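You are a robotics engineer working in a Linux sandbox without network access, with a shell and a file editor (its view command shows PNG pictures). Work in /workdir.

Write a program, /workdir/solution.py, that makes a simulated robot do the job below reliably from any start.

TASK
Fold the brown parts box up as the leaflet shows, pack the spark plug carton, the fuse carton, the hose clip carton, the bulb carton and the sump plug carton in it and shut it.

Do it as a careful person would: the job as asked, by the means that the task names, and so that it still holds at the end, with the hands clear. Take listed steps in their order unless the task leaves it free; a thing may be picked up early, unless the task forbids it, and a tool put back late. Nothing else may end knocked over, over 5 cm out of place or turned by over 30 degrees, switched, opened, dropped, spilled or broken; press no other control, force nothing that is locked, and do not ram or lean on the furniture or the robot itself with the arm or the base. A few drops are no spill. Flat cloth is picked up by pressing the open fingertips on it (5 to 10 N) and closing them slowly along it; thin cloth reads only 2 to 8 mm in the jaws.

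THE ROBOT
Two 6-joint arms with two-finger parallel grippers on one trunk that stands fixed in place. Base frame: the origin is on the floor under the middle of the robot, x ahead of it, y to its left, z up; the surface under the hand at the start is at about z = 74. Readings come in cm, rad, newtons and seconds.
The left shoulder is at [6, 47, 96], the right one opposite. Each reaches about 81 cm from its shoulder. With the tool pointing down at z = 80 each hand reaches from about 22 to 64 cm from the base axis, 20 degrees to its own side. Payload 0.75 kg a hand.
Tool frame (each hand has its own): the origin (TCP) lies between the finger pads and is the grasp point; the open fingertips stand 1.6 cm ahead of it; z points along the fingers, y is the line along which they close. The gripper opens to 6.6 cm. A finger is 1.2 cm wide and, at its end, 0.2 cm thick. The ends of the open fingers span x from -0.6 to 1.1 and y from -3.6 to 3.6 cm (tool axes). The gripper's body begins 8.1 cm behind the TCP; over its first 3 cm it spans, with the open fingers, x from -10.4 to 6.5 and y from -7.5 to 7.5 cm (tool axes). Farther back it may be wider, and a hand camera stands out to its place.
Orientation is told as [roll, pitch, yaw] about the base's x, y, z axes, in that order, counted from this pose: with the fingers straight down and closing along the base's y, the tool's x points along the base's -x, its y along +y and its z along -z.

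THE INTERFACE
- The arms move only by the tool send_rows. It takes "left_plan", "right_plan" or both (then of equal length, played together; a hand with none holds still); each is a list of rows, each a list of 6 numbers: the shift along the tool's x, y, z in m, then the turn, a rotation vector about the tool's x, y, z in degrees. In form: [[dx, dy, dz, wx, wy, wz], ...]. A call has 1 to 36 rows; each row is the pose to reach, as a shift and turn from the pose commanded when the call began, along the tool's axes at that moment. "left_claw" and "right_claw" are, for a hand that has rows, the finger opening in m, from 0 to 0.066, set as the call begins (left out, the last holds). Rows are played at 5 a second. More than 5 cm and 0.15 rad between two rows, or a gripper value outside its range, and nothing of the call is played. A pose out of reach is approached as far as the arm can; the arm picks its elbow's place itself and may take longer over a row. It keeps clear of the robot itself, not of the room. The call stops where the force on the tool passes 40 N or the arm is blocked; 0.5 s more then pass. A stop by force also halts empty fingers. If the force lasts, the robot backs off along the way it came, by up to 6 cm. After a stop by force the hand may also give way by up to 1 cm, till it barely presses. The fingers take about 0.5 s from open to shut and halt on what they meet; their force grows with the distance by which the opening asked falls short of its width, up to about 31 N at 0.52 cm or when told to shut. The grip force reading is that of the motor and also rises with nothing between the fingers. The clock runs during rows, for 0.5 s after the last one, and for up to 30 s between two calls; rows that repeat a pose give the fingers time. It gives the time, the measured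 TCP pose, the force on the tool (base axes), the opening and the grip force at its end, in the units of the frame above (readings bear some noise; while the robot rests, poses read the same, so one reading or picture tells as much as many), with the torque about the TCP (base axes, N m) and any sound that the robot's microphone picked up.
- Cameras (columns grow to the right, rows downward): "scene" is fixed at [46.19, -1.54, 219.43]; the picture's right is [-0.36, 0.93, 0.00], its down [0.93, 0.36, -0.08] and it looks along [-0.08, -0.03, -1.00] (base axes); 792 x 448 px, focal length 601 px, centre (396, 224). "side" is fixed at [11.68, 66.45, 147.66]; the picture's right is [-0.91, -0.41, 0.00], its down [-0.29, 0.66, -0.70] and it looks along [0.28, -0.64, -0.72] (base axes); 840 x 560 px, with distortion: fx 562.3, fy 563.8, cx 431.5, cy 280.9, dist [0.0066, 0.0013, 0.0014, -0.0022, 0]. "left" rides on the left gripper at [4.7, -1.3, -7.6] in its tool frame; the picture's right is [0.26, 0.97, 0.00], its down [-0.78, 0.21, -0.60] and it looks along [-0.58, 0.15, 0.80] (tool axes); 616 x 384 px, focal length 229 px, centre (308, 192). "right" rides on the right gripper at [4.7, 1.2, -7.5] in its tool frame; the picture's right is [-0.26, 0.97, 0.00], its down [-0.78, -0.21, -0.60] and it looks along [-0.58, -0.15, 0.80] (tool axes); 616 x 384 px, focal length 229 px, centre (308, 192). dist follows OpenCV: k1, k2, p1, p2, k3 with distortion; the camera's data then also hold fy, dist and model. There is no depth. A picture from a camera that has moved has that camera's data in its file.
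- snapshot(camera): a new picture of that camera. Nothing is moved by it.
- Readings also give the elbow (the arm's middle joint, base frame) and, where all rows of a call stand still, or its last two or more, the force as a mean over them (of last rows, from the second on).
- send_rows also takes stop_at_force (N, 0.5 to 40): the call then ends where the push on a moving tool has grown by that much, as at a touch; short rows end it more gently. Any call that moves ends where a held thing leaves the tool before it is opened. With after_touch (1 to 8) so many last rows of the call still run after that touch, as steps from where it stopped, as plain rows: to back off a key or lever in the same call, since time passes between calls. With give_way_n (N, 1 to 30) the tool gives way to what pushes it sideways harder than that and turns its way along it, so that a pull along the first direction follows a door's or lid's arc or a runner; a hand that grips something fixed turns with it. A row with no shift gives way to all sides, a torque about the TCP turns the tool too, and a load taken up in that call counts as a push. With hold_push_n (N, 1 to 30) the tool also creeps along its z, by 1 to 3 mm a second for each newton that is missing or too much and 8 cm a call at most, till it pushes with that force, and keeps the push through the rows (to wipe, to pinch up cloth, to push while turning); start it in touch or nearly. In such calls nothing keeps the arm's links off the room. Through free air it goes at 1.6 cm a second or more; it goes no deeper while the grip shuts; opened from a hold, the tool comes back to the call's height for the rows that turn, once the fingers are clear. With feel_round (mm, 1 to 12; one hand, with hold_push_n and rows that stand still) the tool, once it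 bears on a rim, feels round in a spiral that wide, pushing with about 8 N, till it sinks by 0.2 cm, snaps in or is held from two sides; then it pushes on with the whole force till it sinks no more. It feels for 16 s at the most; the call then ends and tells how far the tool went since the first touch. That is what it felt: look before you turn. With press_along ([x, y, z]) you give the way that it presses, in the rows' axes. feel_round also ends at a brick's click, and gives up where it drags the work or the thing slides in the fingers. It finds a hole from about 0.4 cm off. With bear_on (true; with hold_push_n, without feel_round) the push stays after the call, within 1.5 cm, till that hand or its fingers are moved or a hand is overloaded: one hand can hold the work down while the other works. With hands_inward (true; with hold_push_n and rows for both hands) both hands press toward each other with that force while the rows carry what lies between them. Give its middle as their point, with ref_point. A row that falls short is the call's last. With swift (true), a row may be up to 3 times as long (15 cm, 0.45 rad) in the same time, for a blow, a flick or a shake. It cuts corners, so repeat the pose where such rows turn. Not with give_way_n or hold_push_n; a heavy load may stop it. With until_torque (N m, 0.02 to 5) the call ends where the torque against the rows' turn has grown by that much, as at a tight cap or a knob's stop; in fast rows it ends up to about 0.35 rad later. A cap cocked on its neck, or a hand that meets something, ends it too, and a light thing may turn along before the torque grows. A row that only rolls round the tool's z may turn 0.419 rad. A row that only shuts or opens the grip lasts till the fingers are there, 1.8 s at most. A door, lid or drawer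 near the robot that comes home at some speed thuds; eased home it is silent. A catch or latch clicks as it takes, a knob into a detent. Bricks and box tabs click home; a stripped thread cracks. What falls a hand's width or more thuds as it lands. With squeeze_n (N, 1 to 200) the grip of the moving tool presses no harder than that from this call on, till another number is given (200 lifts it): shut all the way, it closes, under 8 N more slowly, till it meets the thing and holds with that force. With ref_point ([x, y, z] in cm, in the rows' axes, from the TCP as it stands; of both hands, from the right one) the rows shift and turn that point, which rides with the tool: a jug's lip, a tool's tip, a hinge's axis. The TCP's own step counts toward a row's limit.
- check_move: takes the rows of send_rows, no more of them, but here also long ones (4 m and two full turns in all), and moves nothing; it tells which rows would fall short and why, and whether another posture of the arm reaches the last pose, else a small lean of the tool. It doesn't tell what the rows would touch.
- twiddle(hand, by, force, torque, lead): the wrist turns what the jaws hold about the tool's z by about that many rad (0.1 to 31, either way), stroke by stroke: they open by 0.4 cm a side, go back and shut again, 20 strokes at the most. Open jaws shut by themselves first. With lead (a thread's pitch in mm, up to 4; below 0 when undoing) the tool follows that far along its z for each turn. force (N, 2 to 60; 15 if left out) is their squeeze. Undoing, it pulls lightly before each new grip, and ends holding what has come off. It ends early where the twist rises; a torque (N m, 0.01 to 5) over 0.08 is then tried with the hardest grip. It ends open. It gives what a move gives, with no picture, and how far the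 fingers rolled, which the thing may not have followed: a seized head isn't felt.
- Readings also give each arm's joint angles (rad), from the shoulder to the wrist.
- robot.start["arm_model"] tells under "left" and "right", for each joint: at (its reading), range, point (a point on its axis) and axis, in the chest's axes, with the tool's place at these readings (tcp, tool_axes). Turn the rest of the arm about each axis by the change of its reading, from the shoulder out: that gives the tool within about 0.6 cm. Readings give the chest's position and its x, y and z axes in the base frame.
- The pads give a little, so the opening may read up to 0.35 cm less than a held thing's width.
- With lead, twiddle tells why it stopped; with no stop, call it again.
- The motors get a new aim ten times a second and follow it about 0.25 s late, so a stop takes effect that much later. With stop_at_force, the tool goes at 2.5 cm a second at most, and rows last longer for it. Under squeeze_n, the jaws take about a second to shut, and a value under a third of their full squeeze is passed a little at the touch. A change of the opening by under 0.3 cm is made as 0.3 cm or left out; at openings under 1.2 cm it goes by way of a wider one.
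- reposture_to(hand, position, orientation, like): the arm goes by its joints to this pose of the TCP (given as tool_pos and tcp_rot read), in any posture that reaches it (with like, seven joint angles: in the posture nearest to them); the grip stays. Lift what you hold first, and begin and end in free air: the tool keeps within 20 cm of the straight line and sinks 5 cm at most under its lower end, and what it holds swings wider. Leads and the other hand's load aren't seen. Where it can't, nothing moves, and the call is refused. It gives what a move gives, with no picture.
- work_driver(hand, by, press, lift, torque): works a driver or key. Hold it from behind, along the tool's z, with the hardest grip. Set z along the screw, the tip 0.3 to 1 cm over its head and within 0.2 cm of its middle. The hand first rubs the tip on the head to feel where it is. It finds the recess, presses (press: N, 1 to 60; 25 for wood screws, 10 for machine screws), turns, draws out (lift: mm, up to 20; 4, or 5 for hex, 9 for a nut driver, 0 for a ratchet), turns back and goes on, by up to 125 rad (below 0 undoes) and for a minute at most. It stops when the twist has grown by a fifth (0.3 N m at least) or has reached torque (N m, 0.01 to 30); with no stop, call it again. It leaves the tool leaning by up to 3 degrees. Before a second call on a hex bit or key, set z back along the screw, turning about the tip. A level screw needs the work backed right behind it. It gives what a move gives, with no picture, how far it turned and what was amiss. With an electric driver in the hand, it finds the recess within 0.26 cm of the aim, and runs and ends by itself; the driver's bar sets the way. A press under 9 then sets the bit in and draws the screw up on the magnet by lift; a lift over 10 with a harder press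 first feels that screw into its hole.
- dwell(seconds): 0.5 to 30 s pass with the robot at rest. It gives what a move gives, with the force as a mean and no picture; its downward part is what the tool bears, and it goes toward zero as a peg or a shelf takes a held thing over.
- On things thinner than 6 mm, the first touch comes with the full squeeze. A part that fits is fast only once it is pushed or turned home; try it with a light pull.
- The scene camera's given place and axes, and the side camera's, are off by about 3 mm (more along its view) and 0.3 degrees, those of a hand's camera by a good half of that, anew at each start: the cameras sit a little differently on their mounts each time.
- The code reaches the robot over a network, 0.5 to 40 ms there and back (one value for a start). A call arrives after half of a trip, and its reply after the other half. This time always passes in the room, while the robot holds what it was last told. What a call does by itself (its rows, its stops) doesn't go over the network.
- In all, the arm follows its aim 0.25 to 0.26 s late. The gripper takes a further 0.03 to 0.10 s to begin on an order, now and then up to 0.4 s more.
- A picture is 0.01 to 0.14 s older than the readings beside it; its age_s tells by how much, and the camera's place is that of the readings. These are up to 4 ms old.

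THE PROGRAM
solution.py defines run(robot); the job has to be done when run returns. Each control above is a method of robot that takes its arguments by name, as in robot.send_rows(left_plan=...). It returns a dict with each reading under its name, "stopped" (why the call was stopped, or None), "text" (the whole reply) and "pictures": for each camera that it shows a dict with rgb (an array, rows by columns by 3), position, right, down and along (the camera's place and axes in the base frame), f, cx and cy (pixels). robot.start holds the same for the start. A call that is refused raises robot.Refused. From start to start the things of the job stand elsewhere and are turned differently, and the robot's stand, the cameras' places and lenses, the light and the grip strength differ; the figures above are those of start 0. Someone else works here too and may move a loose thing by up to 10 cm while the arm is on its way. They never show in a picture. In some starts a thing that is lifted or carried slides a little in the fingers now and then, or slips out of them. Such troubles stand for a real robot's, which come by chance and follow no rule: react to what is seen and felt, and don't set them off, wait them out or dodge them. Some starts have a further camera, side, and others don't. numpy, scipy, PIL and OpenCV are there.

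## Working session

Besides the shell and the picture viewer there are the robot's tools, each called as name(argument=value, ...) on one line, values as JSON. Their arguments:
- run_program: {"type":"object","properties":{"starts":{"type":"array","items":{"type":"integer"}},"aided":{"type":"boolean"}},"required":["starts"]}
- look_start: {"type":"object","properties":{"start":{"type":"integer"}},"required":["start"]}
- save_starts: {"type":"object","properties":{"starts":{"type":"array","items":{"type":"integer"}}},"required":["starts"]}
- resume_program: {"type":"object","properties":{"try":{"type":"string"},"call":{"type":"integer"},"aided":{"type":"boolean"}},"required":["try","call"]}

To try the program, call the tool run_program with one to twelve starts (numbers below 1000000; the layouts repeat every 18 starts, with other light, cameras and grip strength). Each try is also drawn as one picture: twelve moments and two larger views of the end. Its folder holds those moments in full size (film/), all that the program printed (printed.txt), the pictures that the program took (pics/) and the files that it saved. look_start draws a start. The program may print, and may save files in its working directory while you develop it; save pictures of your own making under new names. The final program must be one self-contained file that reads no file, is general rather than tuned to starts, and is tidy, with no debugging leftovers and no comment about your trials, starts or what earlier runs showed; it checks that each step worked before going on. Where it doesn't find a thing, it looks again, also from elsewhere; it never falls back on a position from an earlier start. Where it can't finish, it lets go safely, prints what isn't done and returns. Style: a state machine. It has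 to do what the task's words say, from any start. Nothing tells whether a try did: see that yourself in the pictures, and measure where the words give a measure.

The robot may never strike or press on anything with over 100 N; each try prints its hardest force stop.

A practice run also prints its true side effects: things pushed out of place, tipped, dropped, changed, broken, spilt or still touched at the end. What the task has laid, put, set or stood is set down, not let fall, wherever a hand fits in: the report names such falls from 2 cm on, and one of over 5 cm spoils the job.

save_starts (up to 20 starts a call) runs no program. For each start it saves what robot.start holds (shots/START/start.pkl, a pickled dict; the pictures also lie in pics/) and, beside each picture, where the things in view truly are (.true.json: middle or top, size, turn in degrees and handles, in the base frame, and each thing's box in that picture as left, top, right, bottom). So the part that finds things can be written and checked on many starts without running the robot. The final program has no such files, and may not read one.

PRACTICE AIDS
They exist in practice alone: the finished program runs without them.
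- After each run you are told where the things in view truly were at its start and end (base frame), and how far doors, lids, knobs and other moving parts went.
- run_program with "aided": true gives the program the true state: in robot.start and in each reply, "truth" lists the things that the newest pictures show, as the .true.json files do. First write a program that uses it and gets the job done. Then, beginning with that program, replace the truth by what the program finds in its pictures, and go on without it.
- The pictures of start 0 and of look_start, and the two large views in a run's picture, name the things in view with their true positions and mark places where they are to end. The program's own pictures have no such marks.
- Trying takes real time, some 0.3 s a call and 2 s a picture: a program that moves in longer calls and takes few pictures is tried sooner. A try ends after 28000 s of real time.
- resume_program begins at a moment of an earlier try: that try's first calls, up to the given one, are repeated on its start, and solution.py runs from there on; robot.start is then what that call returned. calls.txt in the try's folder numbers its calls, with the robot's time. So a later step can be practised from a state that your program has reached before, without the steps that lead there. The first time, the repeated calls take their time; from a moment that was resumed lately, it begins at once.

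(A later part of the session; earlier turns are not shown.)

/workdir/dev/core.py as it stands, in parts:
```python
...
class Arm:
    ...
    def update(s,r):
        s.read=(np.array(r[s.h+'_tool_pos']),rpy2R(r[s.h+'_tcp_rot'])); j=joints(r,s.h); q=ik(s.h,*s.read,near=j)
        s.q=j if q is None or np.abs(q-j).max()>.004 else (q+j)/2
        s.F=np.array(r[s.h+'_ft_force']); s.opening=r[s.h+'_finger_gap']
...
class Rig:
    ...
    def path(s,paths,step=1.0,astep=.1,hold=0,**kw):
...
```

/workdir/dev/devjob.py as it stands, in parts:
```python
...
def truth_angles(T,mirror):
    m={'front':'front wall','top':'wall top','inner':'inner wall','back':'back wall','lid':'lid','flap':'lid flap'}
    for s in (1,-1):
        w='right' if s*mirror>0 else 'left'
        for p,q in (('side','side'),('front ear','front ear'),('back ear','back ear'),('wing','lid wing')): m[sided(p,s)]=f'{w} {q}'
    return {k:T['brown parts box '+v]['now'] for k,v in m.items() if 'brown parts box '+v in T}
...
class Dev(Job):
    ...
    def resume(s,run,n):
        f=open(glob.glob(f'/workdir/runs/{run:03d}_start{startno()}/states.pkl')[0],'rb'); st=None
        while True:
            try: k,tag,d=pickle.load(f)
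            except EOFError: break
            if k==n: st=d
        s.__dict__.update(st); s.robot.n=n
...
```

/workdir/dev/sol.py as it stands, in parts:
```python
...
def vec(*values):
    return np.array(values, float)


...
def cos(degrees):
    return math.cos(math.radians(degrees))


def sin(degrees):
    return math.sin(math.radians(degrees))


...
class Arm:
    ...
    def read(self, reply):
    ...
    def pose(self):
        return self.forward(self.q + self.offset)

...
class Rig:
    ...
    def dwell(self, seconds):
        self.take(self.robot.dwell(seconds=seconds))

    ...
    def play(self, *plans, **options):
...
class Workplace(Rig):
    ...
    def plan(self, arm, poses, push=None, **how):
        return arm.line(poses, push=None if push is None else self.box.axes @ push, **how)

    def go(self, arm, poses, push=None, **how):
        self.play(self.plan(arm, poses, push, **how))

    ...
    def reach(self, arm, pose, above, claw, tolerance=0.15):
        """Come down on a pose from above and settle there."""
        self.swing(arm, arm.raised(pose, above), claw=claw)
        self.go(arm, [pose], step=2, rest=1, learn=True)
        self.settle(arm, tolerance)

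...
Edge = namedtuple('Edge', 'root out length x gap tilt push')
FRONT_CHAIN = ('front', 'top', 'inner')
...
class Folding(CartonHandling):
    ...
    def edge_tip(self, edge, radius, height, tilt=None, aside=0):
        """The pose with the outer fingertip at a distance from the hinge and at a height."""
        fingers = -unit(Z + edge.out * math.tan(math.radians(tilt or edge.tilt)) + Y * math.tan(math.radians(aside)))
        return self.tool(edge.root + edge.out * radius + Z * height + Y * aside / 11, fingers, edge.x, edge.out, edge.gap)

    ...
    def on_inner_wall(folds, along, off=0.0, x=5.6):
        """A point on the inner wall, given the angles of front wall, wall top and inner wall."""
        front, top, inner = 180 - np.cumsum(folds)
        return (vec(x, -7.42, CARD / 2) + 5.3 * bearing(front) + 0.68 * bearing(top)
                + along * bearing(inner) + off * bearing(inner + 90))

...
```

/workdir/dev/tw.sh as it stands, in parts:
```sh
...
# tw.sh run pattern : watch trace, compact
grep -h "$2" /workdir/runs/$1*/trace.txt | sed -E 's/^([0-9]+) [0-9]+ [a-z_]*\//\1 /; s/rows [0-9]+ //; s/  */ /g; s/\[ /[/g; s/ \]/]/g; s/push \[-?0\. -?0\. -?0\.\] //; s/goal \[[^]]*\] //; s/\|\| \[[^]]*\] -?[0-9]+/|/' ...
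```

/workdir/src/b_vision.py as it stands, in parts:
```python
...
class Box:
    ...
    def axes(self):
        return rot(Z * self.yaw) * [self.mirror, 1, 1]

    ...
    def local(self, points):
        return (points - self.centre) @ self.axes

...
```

```bash
cd /workdir/dev; f(){ awk -v a=$2 -v b=$3 '$1>=a && $1<=b' ../runs/$1/trace.txt | grep " l rows" | sed -E 's/^([0-9]+) [0-9]+ [a-z_\/]* /\1 /; s/rows [0-9]+ //; s/  */ /g; s/\[ /[/g; s/ \]/]/g' | cut -c1-150; }; f 069_start22 224 234; echo; f 069_start22 252 261; echo; f 069_start22 390 402; grep -h -A3 "start_panel.*36" ../runs/06[579]*/out.txt | grep look | sed -E 's/.*err (\[[^]]*\]).*front=/\1 front=/' | cut -c1-60 | tr '\n' ';'
```

```text
224 l goal [-0.25 -17.55 10.24] off [0.09 -0.09 0.12] F [1.13 -1.68 0.9] push [0. 0. 0.] gap 4.59
225 l goal [-0.25 -17.55 3.24] off [0.1 -0.03 -0.1] F [-0.19 -0.4 1.4] push [0. 0. 0.] gap 4.59
226 l goal [-0.25 -17.35 1.79] off [0.11 -0.18 0.54] F [7.8 -6.58 17.2] push [0. 0. -2.] gap 4.66
227 l goal [-0.25 -16.75 2.21] off [0.41 0.44 0.28] F [-0.54 -4.21 -1.3] push [0. 3. -2.] gap 4.66
228 l goal [-0.25 -16.65 2.21] off [0.34 0.4 0.32] F [2.35 -9.36 0.5] push [0. 6. -2.] gap 4.74
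229 l goal [-0.25 -16.45 4.24] off [0.42 0.35 -0.05] F [1.45 -9.78 -1.7] push [-0. 6.22 1.15] gap 4.74
230 l goal [-0.25 -15.7 6.43] off [1.16 2.09 0.35] F [-0.19 -0.5 -1.5] push [0. 5.69 0.29] gap 4.59
231 l goal [-0.25 -14.2 8.63] off [1.05 1.73 0.31] F [-0.9 -0.11 -0.5] push [-0. 4.94 -0.43] gap 4.59
232 l goal [-0.25 -14.5 8.63] off [-0.05 -0.15 0.17] F [-1.52 1.58 -0.8] push [0. 0. 0.] gap 4.59
233 l goal [-0.25 -17.65 8.87] off [0.05 -0.12 -0.05] F [-3.22 1.55 -0.4] push [0. 0. 0.] gap 4.59

252 l goal [-0.25 -17.55 3.24] off [-0.01 -0.1 -0.1] F [-0.3 -0. 0.7] push [0. 0. 0.] gap 4.59
253 l goal [-0.25 -17.35 1.79] off [0.19 -0.31 0.52] F [10.71 -7.45 18.9] push [0. 0. -2.] gap 4.66
254 l goal [-0.25 -16.75 2.2] off [0.28 0.45 0.39] F [1.46 -4.08 -0.9] push [0. 3. -2.] gap 4.66
255 l goal [-0.25 -16.65 2.2] off [2.06 3.64 0.69] F [1.5 -0.18 0.6] push [0. 9.5 -2.] gap 4.59
256 l goal [-0.25 -16.45 4.23] off [1.87 3.69 0.66] F [0.3 0.3 -1.9] push [-0. 9.69 0.66] gap 4.59
257 l goal [-0.25 -15.7 6.42] off [1.8 3.01 0.45] F [0.39 0.41 -1.] push [-0. 8.65 -0.65] gap 4.59
258 l goal [-0.25 -14.2 8.62] off [1.72 2.56 0.28] F [-0.09 -0.5 -1.6] push [0. 7.25 -1.71] gap 4.59
259 l goal [-0.25 -14.5 8.62] off [0.08 -0.05 0.17] F [-1.83 2.17 -1.2] push [0. 0. 0.] gap 4.59
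260 l goal [-0.25 -17.65 8.85] off [0.02 0.04 0.14] F [-2.02 1.37 -0.6] push [0. 0. 0.] gap 4.59

390 l goal [-0.25 -17.55 3.24] off [-0.09 -0.07 -0.17] F [-0.61 0.49 1.2] push [0. 0. 0.] gap 4.59
391 l goal [-0.25 -17.55 3.24] off [0.3 -0.05 -0.03] F [-0.81 0.79 -1.2] push [0. 0. 0.] gap 4.59
392 l goal [-0.25 -17.55 3.24] off [-0.06 -0.07 0.17] F [-2.92 1.46 -1.8] push [0. 0. 0.] gap 4.59
393 l goal [-0.25 -17.55 3.24] off [-0.09 0.21 0.03] F [1.71 -0.78 0.5] push [0. 0. 0.] gap 4.59
394 l goal [-0.25 -17.35 1.79] off [-0.01 0.12 0.47] F [6.09 -6.92 15.7] push [0. 0. -2.] gap 4.66
395 l goal [-0.25 -16.75 2.19] off [0.24 0.44 0.33] F [0.68 -6.09 1.1] push [-0. 3. -2.] gap 4.67
396 l goal [-0.25 -16.65 2.19] off [0.33 0.43 0.31] F [-0.71 -14.91 1.9] push [0. 9.5 -2.] gap 4.85
397 l goal [-0.25 -16.45 4.22] off [0.78 1.86 0.64] F [-3.71 -6.65 0.6] push [0. 9.69 0.66] gap 4.69
398 l goal [-0.25 -15.7 6.41] off [1.27 2.21 0.4] F [-2.25 -3.83 -1.7] push [0. 8.65 -0.65] gap 4.66
399 l goal [-0.25 -14.2 8.61] off [1.6 2.17 0.07] F [-0.48 -1.61 -2.4] push [-0. 7.25 -1.71] gap 4.62
400 l goal [-0.25 -14.5 8.61] off [-0.04 0.06 0.02] F [-2.02 1.77 -0.7] push [0. 0. 0.] gap 4.59
401 l goal [-0.25 -17.65 8.84] off [-0.03 0.18 0.14] F [-1.42 1.88 -0.8] push [0. 0. 0.] gap 4.59
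[-0.07  0.45] front=3(0.6) inner=1(-1.6) far back ear=-29(-3;[0.09 0.06] front=3(2.1) inner=-1(-1.6);[-0.06  0.19] front=8(6.0) inner=0(-0.1);      look@370 box [40.31  3.71] 180.7 err [-0.09  0.21] 0.7;[ 0.18 -0.25] front=4(2.1) inner=-2(-1.6);[0.76 0.69] front=1(0.5) inner=-2(0.3);      look@383 box [40.5   3.98] 180.3 err [0.8  0.68] 0.3 n;[-0.15  0.21] front=6(4.8) inner=-5(-1.3) far front ear=98(8;[0.43 0.3 ] front=12(10.8) inner=-1(0.4);      look@149 box [40.78 -4.47] 2.1 err [ 0.28 -0.47] 0.1 f;[ 0.25 -0.4 ] front=6(4.0) inner=0(-0.4);      look@151 box [40.69  3.84] 179.6 err [0.29 0.04] -0.4 ;[0.32 0.1 ] front=5(5.2) inner=-2(-0.3);[-0.25 -0.04] front=2(0.8) inner=-4(-0.8);      look@381 box [40.52  4.23] 179.8 err [-0.28  0.03] -0.;[-0.51 -0.19] front=6(3.8) top=0(7.3) inner=3(-0.2);[-0.28  0.57] front=6(4.3) inner=-1(-0.5);[0.41 0.  ] front=4(3.4) inner=1(-1.5);[-0.23 -0.  ] front=7(8.0) inner=0(0.1);[0.42 0.54] front=8(7.3) inner=-2(0.0) far back ear=-29(-38.;      look@466 box [40.39  3.84] 182.6 err [0.49 0.54] 0.6 n;[ 0.25 -0.17] front=1(-0.0) inner=-1(-1.6);[0.03 0.33] front=8(6.5) inner=-3(-0.1);[ 0.25 -0.09] front=1(0.5) inner=-2(-0.7) far back ear=-32(-;[ 0.29 -0.23] front=3(1.2) inner=-2(-1.6);[0.35 0.48] front=9(8.1) inner=-1(0.1);[ 0.31 -0.38] front=2(0.4) inner=-1(-1.6);[0.18 0.18] front=6(4.4) inner=1(-0.3);[-0.08  0.33] front=6(4.1) inner=4(-0.3);      look@552 box [40.14  4.3 ] 180.5 err [-0.16  0.4 ] 0.5;[0.15 0.06] front=2(0.4) inner=-3(-1.6);[0.19 0.06] front=9(6.8) inner=1(0.1);[-0.07  0.17] front=5(3.8) inner=-1(-1.4);[ 0.31 -0.15] front=3(0.6) top=0(12.9) inner=9(-0.5);[0.29 0.69] front=1(0.4) inner=-2(0.2);[0.35 0.68] front=1(-0.0) inner=-1(0.5);[0.33 0.68] front=1(0.2) inner=-1(-1.4);[0.07 0.27] front=7(6.5) inner=-2(-0.1);[-0.02 -0.5 ]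 front=7(4.5) inner=1(-0.4);[0.3  0.07] front=6(4.2) inner=-2(-0.4);[-0.15 -0.06] front=8(7.2) inner=-2(-0.0);[-0.53 -0.22] front=10(8.3) inner=-3(0.1);[-0.17  0.09] front=2(1.3) inner=-4(-1.4);[0.11 0.41] front=2(0.2) inner=1(-1.6);
```

```bash
cd /workdir/dev; cat > t_pry.py <<'E'
import re,glob,numpy as np,sys
V=lambda l:[np.array(x.split(),float) for x in re.findall(r'\[([^\]]*)\]',l)]
for r in sorted(sum([glob.glob(f'/workdir/runs/{a}_start*') for a in sys.argv[2:]],[])):
    L=[l for l in open(r+'/trace.txt') if sys.argv[1] in l]; out=open(r+'/out.txt').read()
    if not L: continue
    arm=L[0].split()[3]; L=[l for l in L if l.split()[3]==arm]; v=[V(l) for l in L]
    for i in range(len(L)-5):
        if abs(v[i][3][2]+2)<.01 and abs(v[i][3][:2]).max()<.01:
            n=int(L[i+5].split()[0]); m=min(((int(a),b) for a,b in re.findall(r'look@(\d+).*?(front=.*)',out) if int(a)>n),default=(0,''))[1]
            print(r[14:].replace('start',''),f'down {v[i][1][2]:.2f}/{v[i][2][2]:.0f} push {v[i+2][3][1]:.1f} |',' '.join(f'{x[1][1]:.1f},{x[1][2]:.2f}/{-x[2][1]:.0f}' for x in v[i+1:i+6]),'|',' '.join(re.findall(r'\(([-\d.]+)\)',m.split(' far')[0].split(' near')[0])))
E
python t_pry.py raise_front/start_panel 065 067 069
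```

```text
065_0 down 0.45/16 push 6.0 | 0.3,0.13/6 0.2,0.10/9 0.2,-0.06/9 0.2,-0.00/9 1.9,0.30/1 | 0.6 -1.6
065_0 down 0.38/19 push 8.0 | -0.4,0.13/13 0.4,0.16/14 0.6,0.14/12 1.0,0.38/7 1.2,0.31/4 | 4.3 11.1 0.1
065_1 down 0.34/16 push 6.0 | 0.1,0.10/7 0.1,0.11/10 0.1,0.08/10 0.2,0.21/8 1.8,0.31/0 | 2.1 -1.6
065_1 down 0.37/17 push 8.0 | -0.2,0.08/4 0.3,0.15/13 0.4,0.23/12 1.0,0.36/7 1.5,0.12/3 | 10.4 0.5
065_2 down 0.42/12 push 6.0 | 0.3,0.13/6 0.2,0.05/11 0.2,0.03/10 0.3,0.08/8 0.7,0.20/4 | 6.0 -0.1
065_3 down 0.22/10 push 6.0 | -0.0,0.08/6 0.1,0.09/11 0.2,0.11/9 0.2,0.17/9 1.9,0.40/-0 | 2.1 -1.6
065_3 down 0.26/14 push 8.0 | 0.0,0.10/7 0.3,0.15/14 0.4,0.02/13 1.3,0.17/8 1.6,-0.01/2 | 10.7 0.5
065_4 down 0.54/22 push 6.0 | 0.3,0.34/5 0.3,0.39/9 0.2,0.08/9 2.1,0.39/-0 1.8,0.25/-0 | 0.5 0.3
065_4 down 0.56/21 push 8.0 | 0.3,0.35/5 0.3,0.36/12 0.3,0.13/12 0.6,0.28/10 2.4,0.23/0 | 0.1 -1.6
065_4 down 0.57/20 push 9.5 | 0.3,0.35/6 0.4,0.41/16 0.6,0.36/15 2.1,0.41/4 2.2,0.12/3 | 11.5 9.1 0.6
065_5 down 0.25/8 push 6.0 | 0.3,0.09/4 0.3,0.13/10 0.3,0.16/10 0.4,0.35/7 0.4,0.45/8 | 4.8 -1.3
065_5 down 0.29/11 push 8.0 | 0.4,0.09/6 0.5,0.14/12 0.7,0.25/11 1.3,0.33/6 1.7,0.09/2 | 12.8 0.6
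065_6 down 0.30/14 push 6.0 | 0.2,0.14/4 0.2,0.11/10 0.3,0.16/10 0.2,0.00/8 1.1,0.23/3 | 10.8 0.4
065_7 down 0.28/11 push 6.0 | -0.2,0.09/7 0.2,0.12/11 0.2,-0.00/10 0.3,0.11/10 0.4,0.27/7 | 4.0 -0.4
065_8 down 0.20/9 push 6.0 | -0.0,0.15/6 0.4,0.14/9 0.3,0.10/9 0.3,0.14/8 0.3,0.28/7 | 5.2 -0.3
065_8 down 0.18/10 push 8.0 | -0.1,0.09/7 0.6,0.20/12 0.7,0.22/10 0.9,0.33/8 1.5,0.33/4 | 12.1 0.5
065_9 down 0.30/14 push 6.0 | 0.1,0.07/5 0.3,0.13/10 0.3,0.04/9 0.3,0.10/8 1.6,0.29/-0 | 0.8 -0.8
065_9 down 0.29/14 push 8.0 | -0.0,0.16/8 0.3,0.14/12 0.3,0.02/12 0.4,0.17/10 2.1,0.11/1 | 0.7 -1.6
065_9 down 0.35/12 push 9.5 | 0.3,0.09/6 0.4,0.11/16 0.6,0.34/14 1.9,0.40/5 2.1,0.14/2 | 12.1 0.6
067_10 down 0.40/18 push 6.0 | -0.4,0.07/10 0.2,0.06/12 0.2,-0.27/9 0.2,-0.13/8 0.9,-0.00/6 | 3.8 7.3 -0.2
067_11 down 0.30/16 push 6.0 | -0.7,0.12/14 0.3,0.13/9 0.3,-0.06/10 0.3,0.11/8 0.3,0.18/8 | 4.3 -0.5
067_12 down 0.16/12 push 6.0 | -0.2,0.13/8 0.1,0.12/10 0.1,0.05/10 0.1,0.16/9 0.3,0.25/7 | 3.4 -1.5
067_12 down 0.22/12 push 8.0 | -0.0,0.08/5 0.4,0.12/14 0.7,0.36/12 1.6,0.27/4 1.6,0.05/2 | 11.5 0.6
067_13 down 0.17/10 push 6.0 | 0.1,0.11/6 0.3,0.19/10 0.2,-0.04/10 0.3,0.21/8 0.8,0.43/5 | 8.0 0.1
067_14 down 0.15/7 push 6.0 | 0.3,0.10/7 0.2,0.11/12 0.2,0.18/10 0.4,0.37/7 0.6,0.42/5 | 7.3 0.0
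067_15 down 0.40/13 push 6.0 | 0.1,0.08/4 0.1,0.13/12 0.1,0.11/8 0.1,0.10/8 1.6,0.36/-0 | -0.0 -1.6
067_15 down 0.39/15 push 8.0 | 0.2,0.08/7 0.1,0.07/16 0.3,0.26/14 1.6,0.43/6 1.8,0.27/2 | 10.0 9.8 0.5
067_16 down 0.35/12 push 6.0 | 0.1,0.05/6 0.2,0.13/10 0.2,0.11/9 0.3,0.19/8 0.5,0.36/5 | 6.5 -0.1
067_17 down 0.35/17 push 6.0 | 0.2,0.16/5 0.2,0.10/12 0.1,-0.03/9 0.4,0.26/9 1.8,0.29/0 | 0.5 -0.7
067_17 down 0.37/18 push 8.0 | 0.1,0.11/7 0.2,0.15/14 0.3,0.01/13 2.6,0.31/0 2.1,0.19/0 | 0.6 -0.4
067_17 down 0.36/16 push 9.5 | 0.1,0.14/7 0.1,0.12/14 0.3,0.19/14 1.7,0.42/5 1.9,0.15/2 | 11.9 0.6
067_3 down 0.22/13 push 6.0 | 0.2,0.13/5 0.1,0.16/11 0.1,0.02/10 0.2,0.12/9 1.7,0.32/0 | 1.2 -1.6
067_3 down 0.26/13 push 8.0 | 0.1,0.06/7 0.3,0.12/14 0.5,0.23/12 1.1,0.44/7 1.4,0.13/2 | 9.8 0.5
067_6 down 0.39/17 push 6.0 | 0.2,0.10/6 0.2,0.17/11 0.2,-0.08/10 0.2,0.03/9 0.8,0.14/4 | 8.1 0.1
067_7 down 0.27/10 push 6.0 | -0.4,0.15/9 0.1,0.13/10 0.1,0.04/10 0.1,0.08/9 1.9,0.27/1 | 0.4 -1.6
067_7 down 0.26/16 push 8.0 | -0.6,0.10/10 0.3,0.11/13 0.5,0.04/11 0.8,0.23/8 1.2,0.24/5 | 2.9 11.9 -0.1
067_8 down 0.25/8 push 6.0 | 0.4,0.08/5 0.4,0.12/9 0.4,0.06/9 0.4,0.19/8 0.5,0.27/6 | 4.4 -0.3
069_18 down 0.37/11 push 6.0 | 0.1,0.16/7 0.2,0.15/11 0.2,0.25/9 0.3,0.37/10 0.7,0.48/5 | 4.1 -0.3
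069_19 down 0.40/16 push 6.0 | 0.1,0.14/6 0.1,0.16/10 0.1,-0.08/10 0.2,0.01/9 1.7,0.09/1 | 0.4 -1.6
069_19 down 0.46/17 push 8.0 | 0.2,0.09/7 0.1,0.10/15 0.2,0.03/14 2.7,0.33/1 2.3,0.36/1 | -0.0 -1.0
069_19 down 0.43/14 push 9.5 | 0.1,0.15/5 0.1,0.09/16 0.2,0.02/15 2.9,0.39/0 2.4,0.21/1 | 0.4 -1.0
069_19 down 0.42/13 push 6.0 | 0.1,0.08/8 0.1,0.15/11 0.1,0.04/10 0.3,0.21/9 0.8,0.36/4 | 6.8 0.1
069_20 down 0.40/17 push 6.0 | -0.3,0.13/8 0.3,0.11/10 0.3,0.01/9 0.3,0.02/8 0.3,0.09/7 | 3.8 -1.4
069_21 down 0.29/14 push 6.0 | -0.5,0.10/12 0.2,0.16/13 0.1,-0.23/11 0.1,-0.10/9 0.9,0.10/4 | 0.6 12.9 -0.5
069_22 down 0.54/17 push 6.0 | 0.4,0.28/4 0.4,0.32/9 0.3,-0.05/10 2.1,0.35/0 1.7,0.31/0 | 0.4 0.2
069_22 down 0.47/15 push 8.0 | 0.4,0.28/4 0.4,0.34/13 0.4,0.14/12 2.9,0.49/0 2.4,0.42/1 | 0.5 -0.5
069_22 down 0.52/19 push 9.5 | 0.5,0.39/4 3.6,0.69/0 3.7,0.66/-0 3.0,0.45/-0 2.6,0.28/0 | 0.3 -0.3
069_22 down 0.53/19 push 6.0 | 0.4,0.29/4 0.3,0.32/10 2.4,0.46/0 2.0,0.45/-0 1.7,0.28/0 | -0.0 0.5
069_22 down 0.53/19 push 8.0 | 0.4,0.16/4 0.4,0.21/12 0.4,-0.04/12 0.7,0.24/10 2.2,0.14/0 | 0.3 -1.4
069_22 down 0.50/18 push 9.5 | 0.4,0.22/5 0.4,0.23/14 0.6,0.16/14 3.0,0.34/0 2.5,0.13/1 | 0.2 -0.9
069_22 down 0.52/20 push 6.0 | 0.4,0.29/6 0.4,0.15/10 0.4,-0.07/11 0.5,0.06/9 1.9,0.31/0 | 0.2 -1.4
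069_22 down 0.49/23 push 8.0 | 0.4,0.16/7 0.3,0.11/12 0.5,0.08/13 0.7,0.21/9 2.4,0.28/0 | -0.0 -1.6
069_22 down 0.47/16 push 9.5 | 0.4,0.33/6 0.4,0.31/15 1.9,0.64/7 2.2,0.40/4 2.2,0.07/2 | 11.8 8.4 0.6
069_23 down 0.29/8 push 6.0 | 0.3,0.10/5 0.2,0.10/9 0.3,0.20/9 0.5,0.31/7 0.5,0.59/5 | 6.5 -0.1
069_25 down 0.31/8 push 6.0 | 0.3,0.10/6 0.3,0.15/11 0.2,0.02/10 0.5,0.18/9 0.7,0.46/6 | 4.5 -0.4
069_26 down 0.18/11 push 6.0 | -0.6,0.15/12 0.3,0.12/9 0.2,0.04/9 0.3,0.15/7 0.2,0.16/6 | 4.2 -0.4
069_27 down 0.23/10 push 6.0 | -0.0,0.14/6 0.3,0.10/10 0.3,0.22/8 0.3,0.21/6 0.6,0.21/6 | 7.2 -0.0
069_28 down 0.41/19 push 6.0 | -0.2,0.11/7 0.2,0.15/8 0.3,0.12/8 0.3,0.17/7 0.8,0.16/5 | 8.3 0.1
069_31 down 0.18/14 push 6.0 | -0.1,0.10/6 0.2,0.15/10 0.2,-0.01/10 0.2,0.05/9 1.5,0.13/-0 | 1.3 -1.4
069_31 down 0.18/6 push 8.0 | 0.1,0.15/5 0.3,0.18/13 0.3,0.18/13 0.4,0.25/10 2.1,0.44/-0 | 0.6 -1.6
069_31 down 0.25/8 push 9.5 | -0.3,0.05/8 0.3,0.19/17 0.7,0.32/14 1.6,0.26/7 1.6,0.02/3 | 9.2 7.7 0.5
069_35 down 0.28/17 push 6.0 | -0.7,0.07/12 0.1,0.11/12 0.1,-0.05/10 0.2,0.04/10 1.8,0.21/0 | 0.2 -1.6
069_35 down 0.28/13 push 8.0 | 0.2,0.12/5 0.2,0.16/13 0.7,0.43/12 1.2,0.61/6 1.3,0.38/4 | 5.5 10.8 0.1
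```

```bash
cd /workdir/dev; grep -n "raise_front @" ../runs/069_start{19,22,31}/out.txt; cat > prylib.py <<'E'
from devjob import *
def angles(g):
    new={}
    for cam in ('left','right','scene'):
        t=g.robot.r.snapshot(camera=cam)['truth']; new.update({a['name']:a for a in (t['things'] if isinstance(t,dict) else t)})
        t=truth_angles(new,g.box.mirror)
        if all(h in t for h in FRONT_CHAIN): break
    return [t.get(h,np.nan) for h in FRONT_CHAIN]
def show(g,tag):
    a=g.front; f=angles(g); E=g.on_inner_wall(f,5.17); P=a.pose
    tip=g.box.local(P.p+P.R@[0.25,a.gap/2*np.sign(P.R[:,1]@g.box.axes@-Y),1.6])
    print(f'{tag} t {g.robot.clock:.1f} folds',np.array(f),'edge',E[1:],'tip',tip[1:],'tip-edge',(tip-E)[1:],'F',(a.force@g.box.axes)[1:])
E
cat > ../solution.py <<'E'
import sys; sys.path.insert(0,'/workdir/dev')
from prylib import *
@practice
def run(g):
    g.resume(69,223); s=g; arm=g.front; holder=g.rear
    edge = Edge(vec(0, -7.42, 0), -Y, 11.15, X, 4.6, 12, 6); length,out=edge.length,edge.out
    s.reach(arm, s.edge_tip(edge, length + 0.9, 1.2), 7, edge.gap)
    s.go(arm, [s.edge_tip(edge, length + 0.7, -0.25)], -2 * Z, step=0.5, rest=2); show(g,'down')
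    edge = edge._replace(root=edge.root + Z * (arm.pose.p[2] - arm.goal.p[2] - 0.25))
    s.go(arm, [s.edge_tip(edge, length + 0.1, -0.2)], -3 * out - 2 * Z, step=0.3, rest=1); show(g,'touch')
    def press(poses, angle, force, upward, **how):
        force = -(out * cos(angle) + Z * sin(angle)) * force + (Z * cos(angle) - out * sin(angle)) * upward
        s.play(s.plan(arm, poses, force, **how), s.plan(holder, [holder.goal], -force * [0.6, 0.6, 0] - 27 * Z))
    arc=lambda a: s.edge_tip(edge, length*cos(a), length*sin(a))
    press([s.edge_tip(edge, length, -0.2)], 0, 8, -2, rest=2); show(g,'push')
    for a in (3,6,9):
        press([arc(a)],a,8,1,step=0.16); show(g,f'lift {a}')
    for k in range(3): s.dwell(3); show(g,'dwell')
    for n in (10,12,14):
        press([arc(9)],9,n,1,rest=2); show(g,f'push {n}')
    for a in (12,15):
        press([arc(a)],a,14,1,step=0.16); show(g,f'lift {a}')
E
```

```text
../runs/069_start19/out.txt:63:  raise_front @299 t=487
../runs/069_start19/out.txt:84:  raise_front @371 t=593
../runs/069_start22/out.txt:48:  raise_front @223 t=380
../runs/069_start22/out.txt:69:  raise_front @290 t=481
../runs/069_start22/out.txt:90:  raise_front @359 t=585
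../runs/069_start31/out.txt:72:  raise_front @313 t=494
```

resume_program(try="069_start22", call=223, aided=true)

```text
start 22: the program ran to its end; ended at 409 s after 30 calls; force stops 0; side effects: kit box is still touched; kit box inner is still touched; picture: runs/070_start22/film.png
truly, at the start (base frame, cm): brown parts box middle [35.8, 2.8, 74.1], turned 173.0 degrees; spark plug carton middle [38.2, 27.9, 75.1], turned 137.0 degrees; brown parts box inside top [35.8, 2.7, 74.3], turned 173.0 degrees; fuse carton middle [26.9, 43.8, 75.0], turned -16.0 degrees; hose clip carton middle [61.6, 23.2, 75.2], turned -3.0 degrees; bulb carton middle [24.4, -45.3, 75.1], turned -106.0 degrees; sump plug carton middle [42.6, -40.3, 75.1], turned -117.0 degrees; brown parts box lid middle [33.3, -16.6, 74.1], turned to 0.0 degrees (shut 90.0, open 0.0); brown parts box left lid wing middle [44.8, -18.5, 74.1], turned to 0.0 degrees (shut 90.0, open 0.0); brown parts box back wall middle [34.5, -7.2, 74.1], turned to -0.0 degrees (shut 90.0, open 0.0); brown parts box left back ear middle [47.2, -8.7, 74.1], turned to 0.0 degrees (shut 90.0, open 0.0); brown parts box lid flap middle [32.1, -25.7, 74.1], turned to 0.0 degrees (shut 90.0, open 0.0); brown parts box inner wall middle [37.9, 18.7, 74.1], turned to -0.0 degrees (shut 90.0, open 0.0); brown parts box wall top middle [37.5, 15.8, 74.1], turned to -0.0 degrees (shut 90.0, open 0.0); brown parts box front wall middle [37.1, 12.8, 74.1], turned to -0.0 degrees (shut 90.0, open 0.0); brown parts box right lid wing middle [21.6, -15.4, 74.1], turned to 0.0 degrees (shut 90.0, open 0.0)
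truly, at the end (base frame, cm): brown parts box middle [40.0, 3.4, 74.1], turned 179.0 degrees; spark plug carton middle [45.9, 33.4, 75.1], turned 90.0 degrees; brown parts box inside top [40.0, 3.3, 74.3], turned 179.0 degrees; fuse carton middle [26.9, 43.8, 75.0], turned -16.0 degrees; hose clip carton middle [57.8, 31.6, 75.2], turned -5.0 degrees; bulb carton middle [24.4, -45.3, 75.1], turned -106.0 degrees; sump plug carton middle [42.6, -40.3, 75.1], turned -117.0 degrees; brown parts box inner wall middle [40.1, 17.8, 77.3], turned to 24.3 degrees (shut 90.0, open 0.0); brown parts box wall top middle [40.1, 16.4, 74.7], turned to 37.2 degrees (shut 90.0, open 0.0); brown parts box front wall middle [40.1, 13.5, 74.3], turned to 3.6 degrees (shut 90.0, open 0.0); brown parts box back wall middle [39.9, -6.6, 74.1], turned to 0.2 degrees (shut 90.0, open 0.0); brown parts box right front ear middle [32.8, 10.7, 76.8], turned to 87.8 degrees (shut 90.0, open 0.0); brown parts box left front ear middle [47.3, 10.6, 76.8], turned to 87.7 degrees (shut 90.0, open 0.0); brown parts box left side middle [50.2, 3.3, 76.8], turned to 89.3 degrees (shut 90.0, open 0.0); brown parts box right side middle [29.8, 3.6, 76.8], turned to 89.0 degrees (shut 90.0, open 0.0); brown parts box left back ear middle [51.3, -6.4, 76.8], turned to -25.8 degrees (shut 90.0, open 0.0)
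truly, parts that move: brown parts box lid turns from 90 (shut) to 0 (open) degrees: 0 at the start, -0.1 to 2.1 on the way, 0.8 at the end; brown parts box left lid wing turns from 90 (shut) to 0 (open) degrees: 0 at the start, 0 to 0.3 on the way, 0.3 at the end; brown parts box back wall turns from 90 (shut) to 0 (open) degrees: -0 at the start, -2 to 0.2 on the way, 0.2 at the end; brown parts box left back ear turns from 90 (shut) to 0 (open) degrees: 0 at the start, -56.1 to 0.2 on the way, -25.8 at the end; brown parts box lid flap turns from 90 (shut) to 0 (open) degrees: 0 at the start, 0 to 0.2 on the way, 0.1 at the end; brown parts box inner wall turns from 90 (shut) to 0 (open) degrees: -0 at the start, -0 to 24.3 on the way, 24.3 at the end; brown parts box wall top turns from 90 (shut) to 0 (open) degrees: -0 at the start, -0.2 to 37.2 on the way, 37.2 at the end; brown parts box front wall turns from 90 (shut) to 0 (open) degrees: -0 at the start, -0 to 4.2 on the way, 3.6 at the end
```

```bash
cd /workdir/runs; cat $(ls -d 0* | tail -1)/out.txt | cut -c1-200
```

```text
down t 384.3 folds [0.3 0.  0.1] edge [-18.57   0.22] tip [-19.59   0.24] tip-edge [-1.02  0.03] F [-9.54 19.4 ]
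touch t 385.7 folds [0.3 0.  0.1] edge [-18.57   0.22] tip [-18.4    0.25] tip-edge [0.17 0.03] F [-5.78  6.2 ]
push t 386.9 folds [0.3 0.  0.1] edge [-18.57   0.22] tip [-18.3    0.23] tip-edge [0.27 0.02] F [-12.78   9.  ]
lift 3 t 388.5 folds [2.8 0.3 0.1] edge [-18.55   0.73] tip [-18.23   0.76] tip-edge [0.32 0.02] F [-12.64  -2.1 ]
lift 6 t 389.9 folds [3.  3.8 3.4] edge [-18.48   1.42] tip [-18.18   1.45] tip-edge [0.3  0.03] F [-12.93   0.1 ]
lift 9 t 391.2 folds [4.1 6.  5.5] edge [-18.36   2.04] tip [-18.07   2.06] tip-edge [0.29 0.02] F [-11.72  -0.4 ]
dwell t 394.8 folds [4.1 6.4 6. ] edge [-18.33   2.12] tip [-18.05   2.11] tip-edge [ 0.28 -0.01] F [-12.32   0.  ]
dwell t 398.4 folds [4.1 6.7 6.3] edge [-18.32   2.18] tip [-18.     2.17] tip-edge [ 0.32 -0.01] F [-11.7  -0.7]
dwell t 401.9 folds [4.2 7.1 6.7] edge [-18.29   2.27] tip [-17.99   2.26] tip-edge [ 0.3  -0.01] F [-12.5   0. ]
push 10 t 403.1 folds [3.8 7.6 7.3] edge [-18.27   2.29] tip [-17.99   2.26] tip-edge [ 0.28 -0.03] F [-13.72   1.5 ]
push 12 t 404.3 folds [ 0.  11.5 11.4] edge [-18.15   2.3 ] tip [-17.85   2.27] tip-edge [ 0.3  -0.03] F [-16.14   1.8 ]
push 14 t 406.0 folds [-0.  12.2 12.5] edge [-18.08   2.45] tip [-17.8    2.29] tip-edge [ 0.28 -0.16] F [-19.92   3.  ]
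lift 12 t 407.4 folds [ 2.9 33.  24.3] edge [-15.83   5.3 ] tip [-15.16   3.49] tip-edge [ 0.67 -1.81] F [-6.38  2.7 ]
lift 15 t 408.8 folds [ 3.6 37.2 24.3] edge [-15.4    5.62] tip [-14.76   3.84] tip-edge [ 0.64 -1.77] F [-6.15  0.9 ]
end @239 t=409 real 55 cpu 1
```

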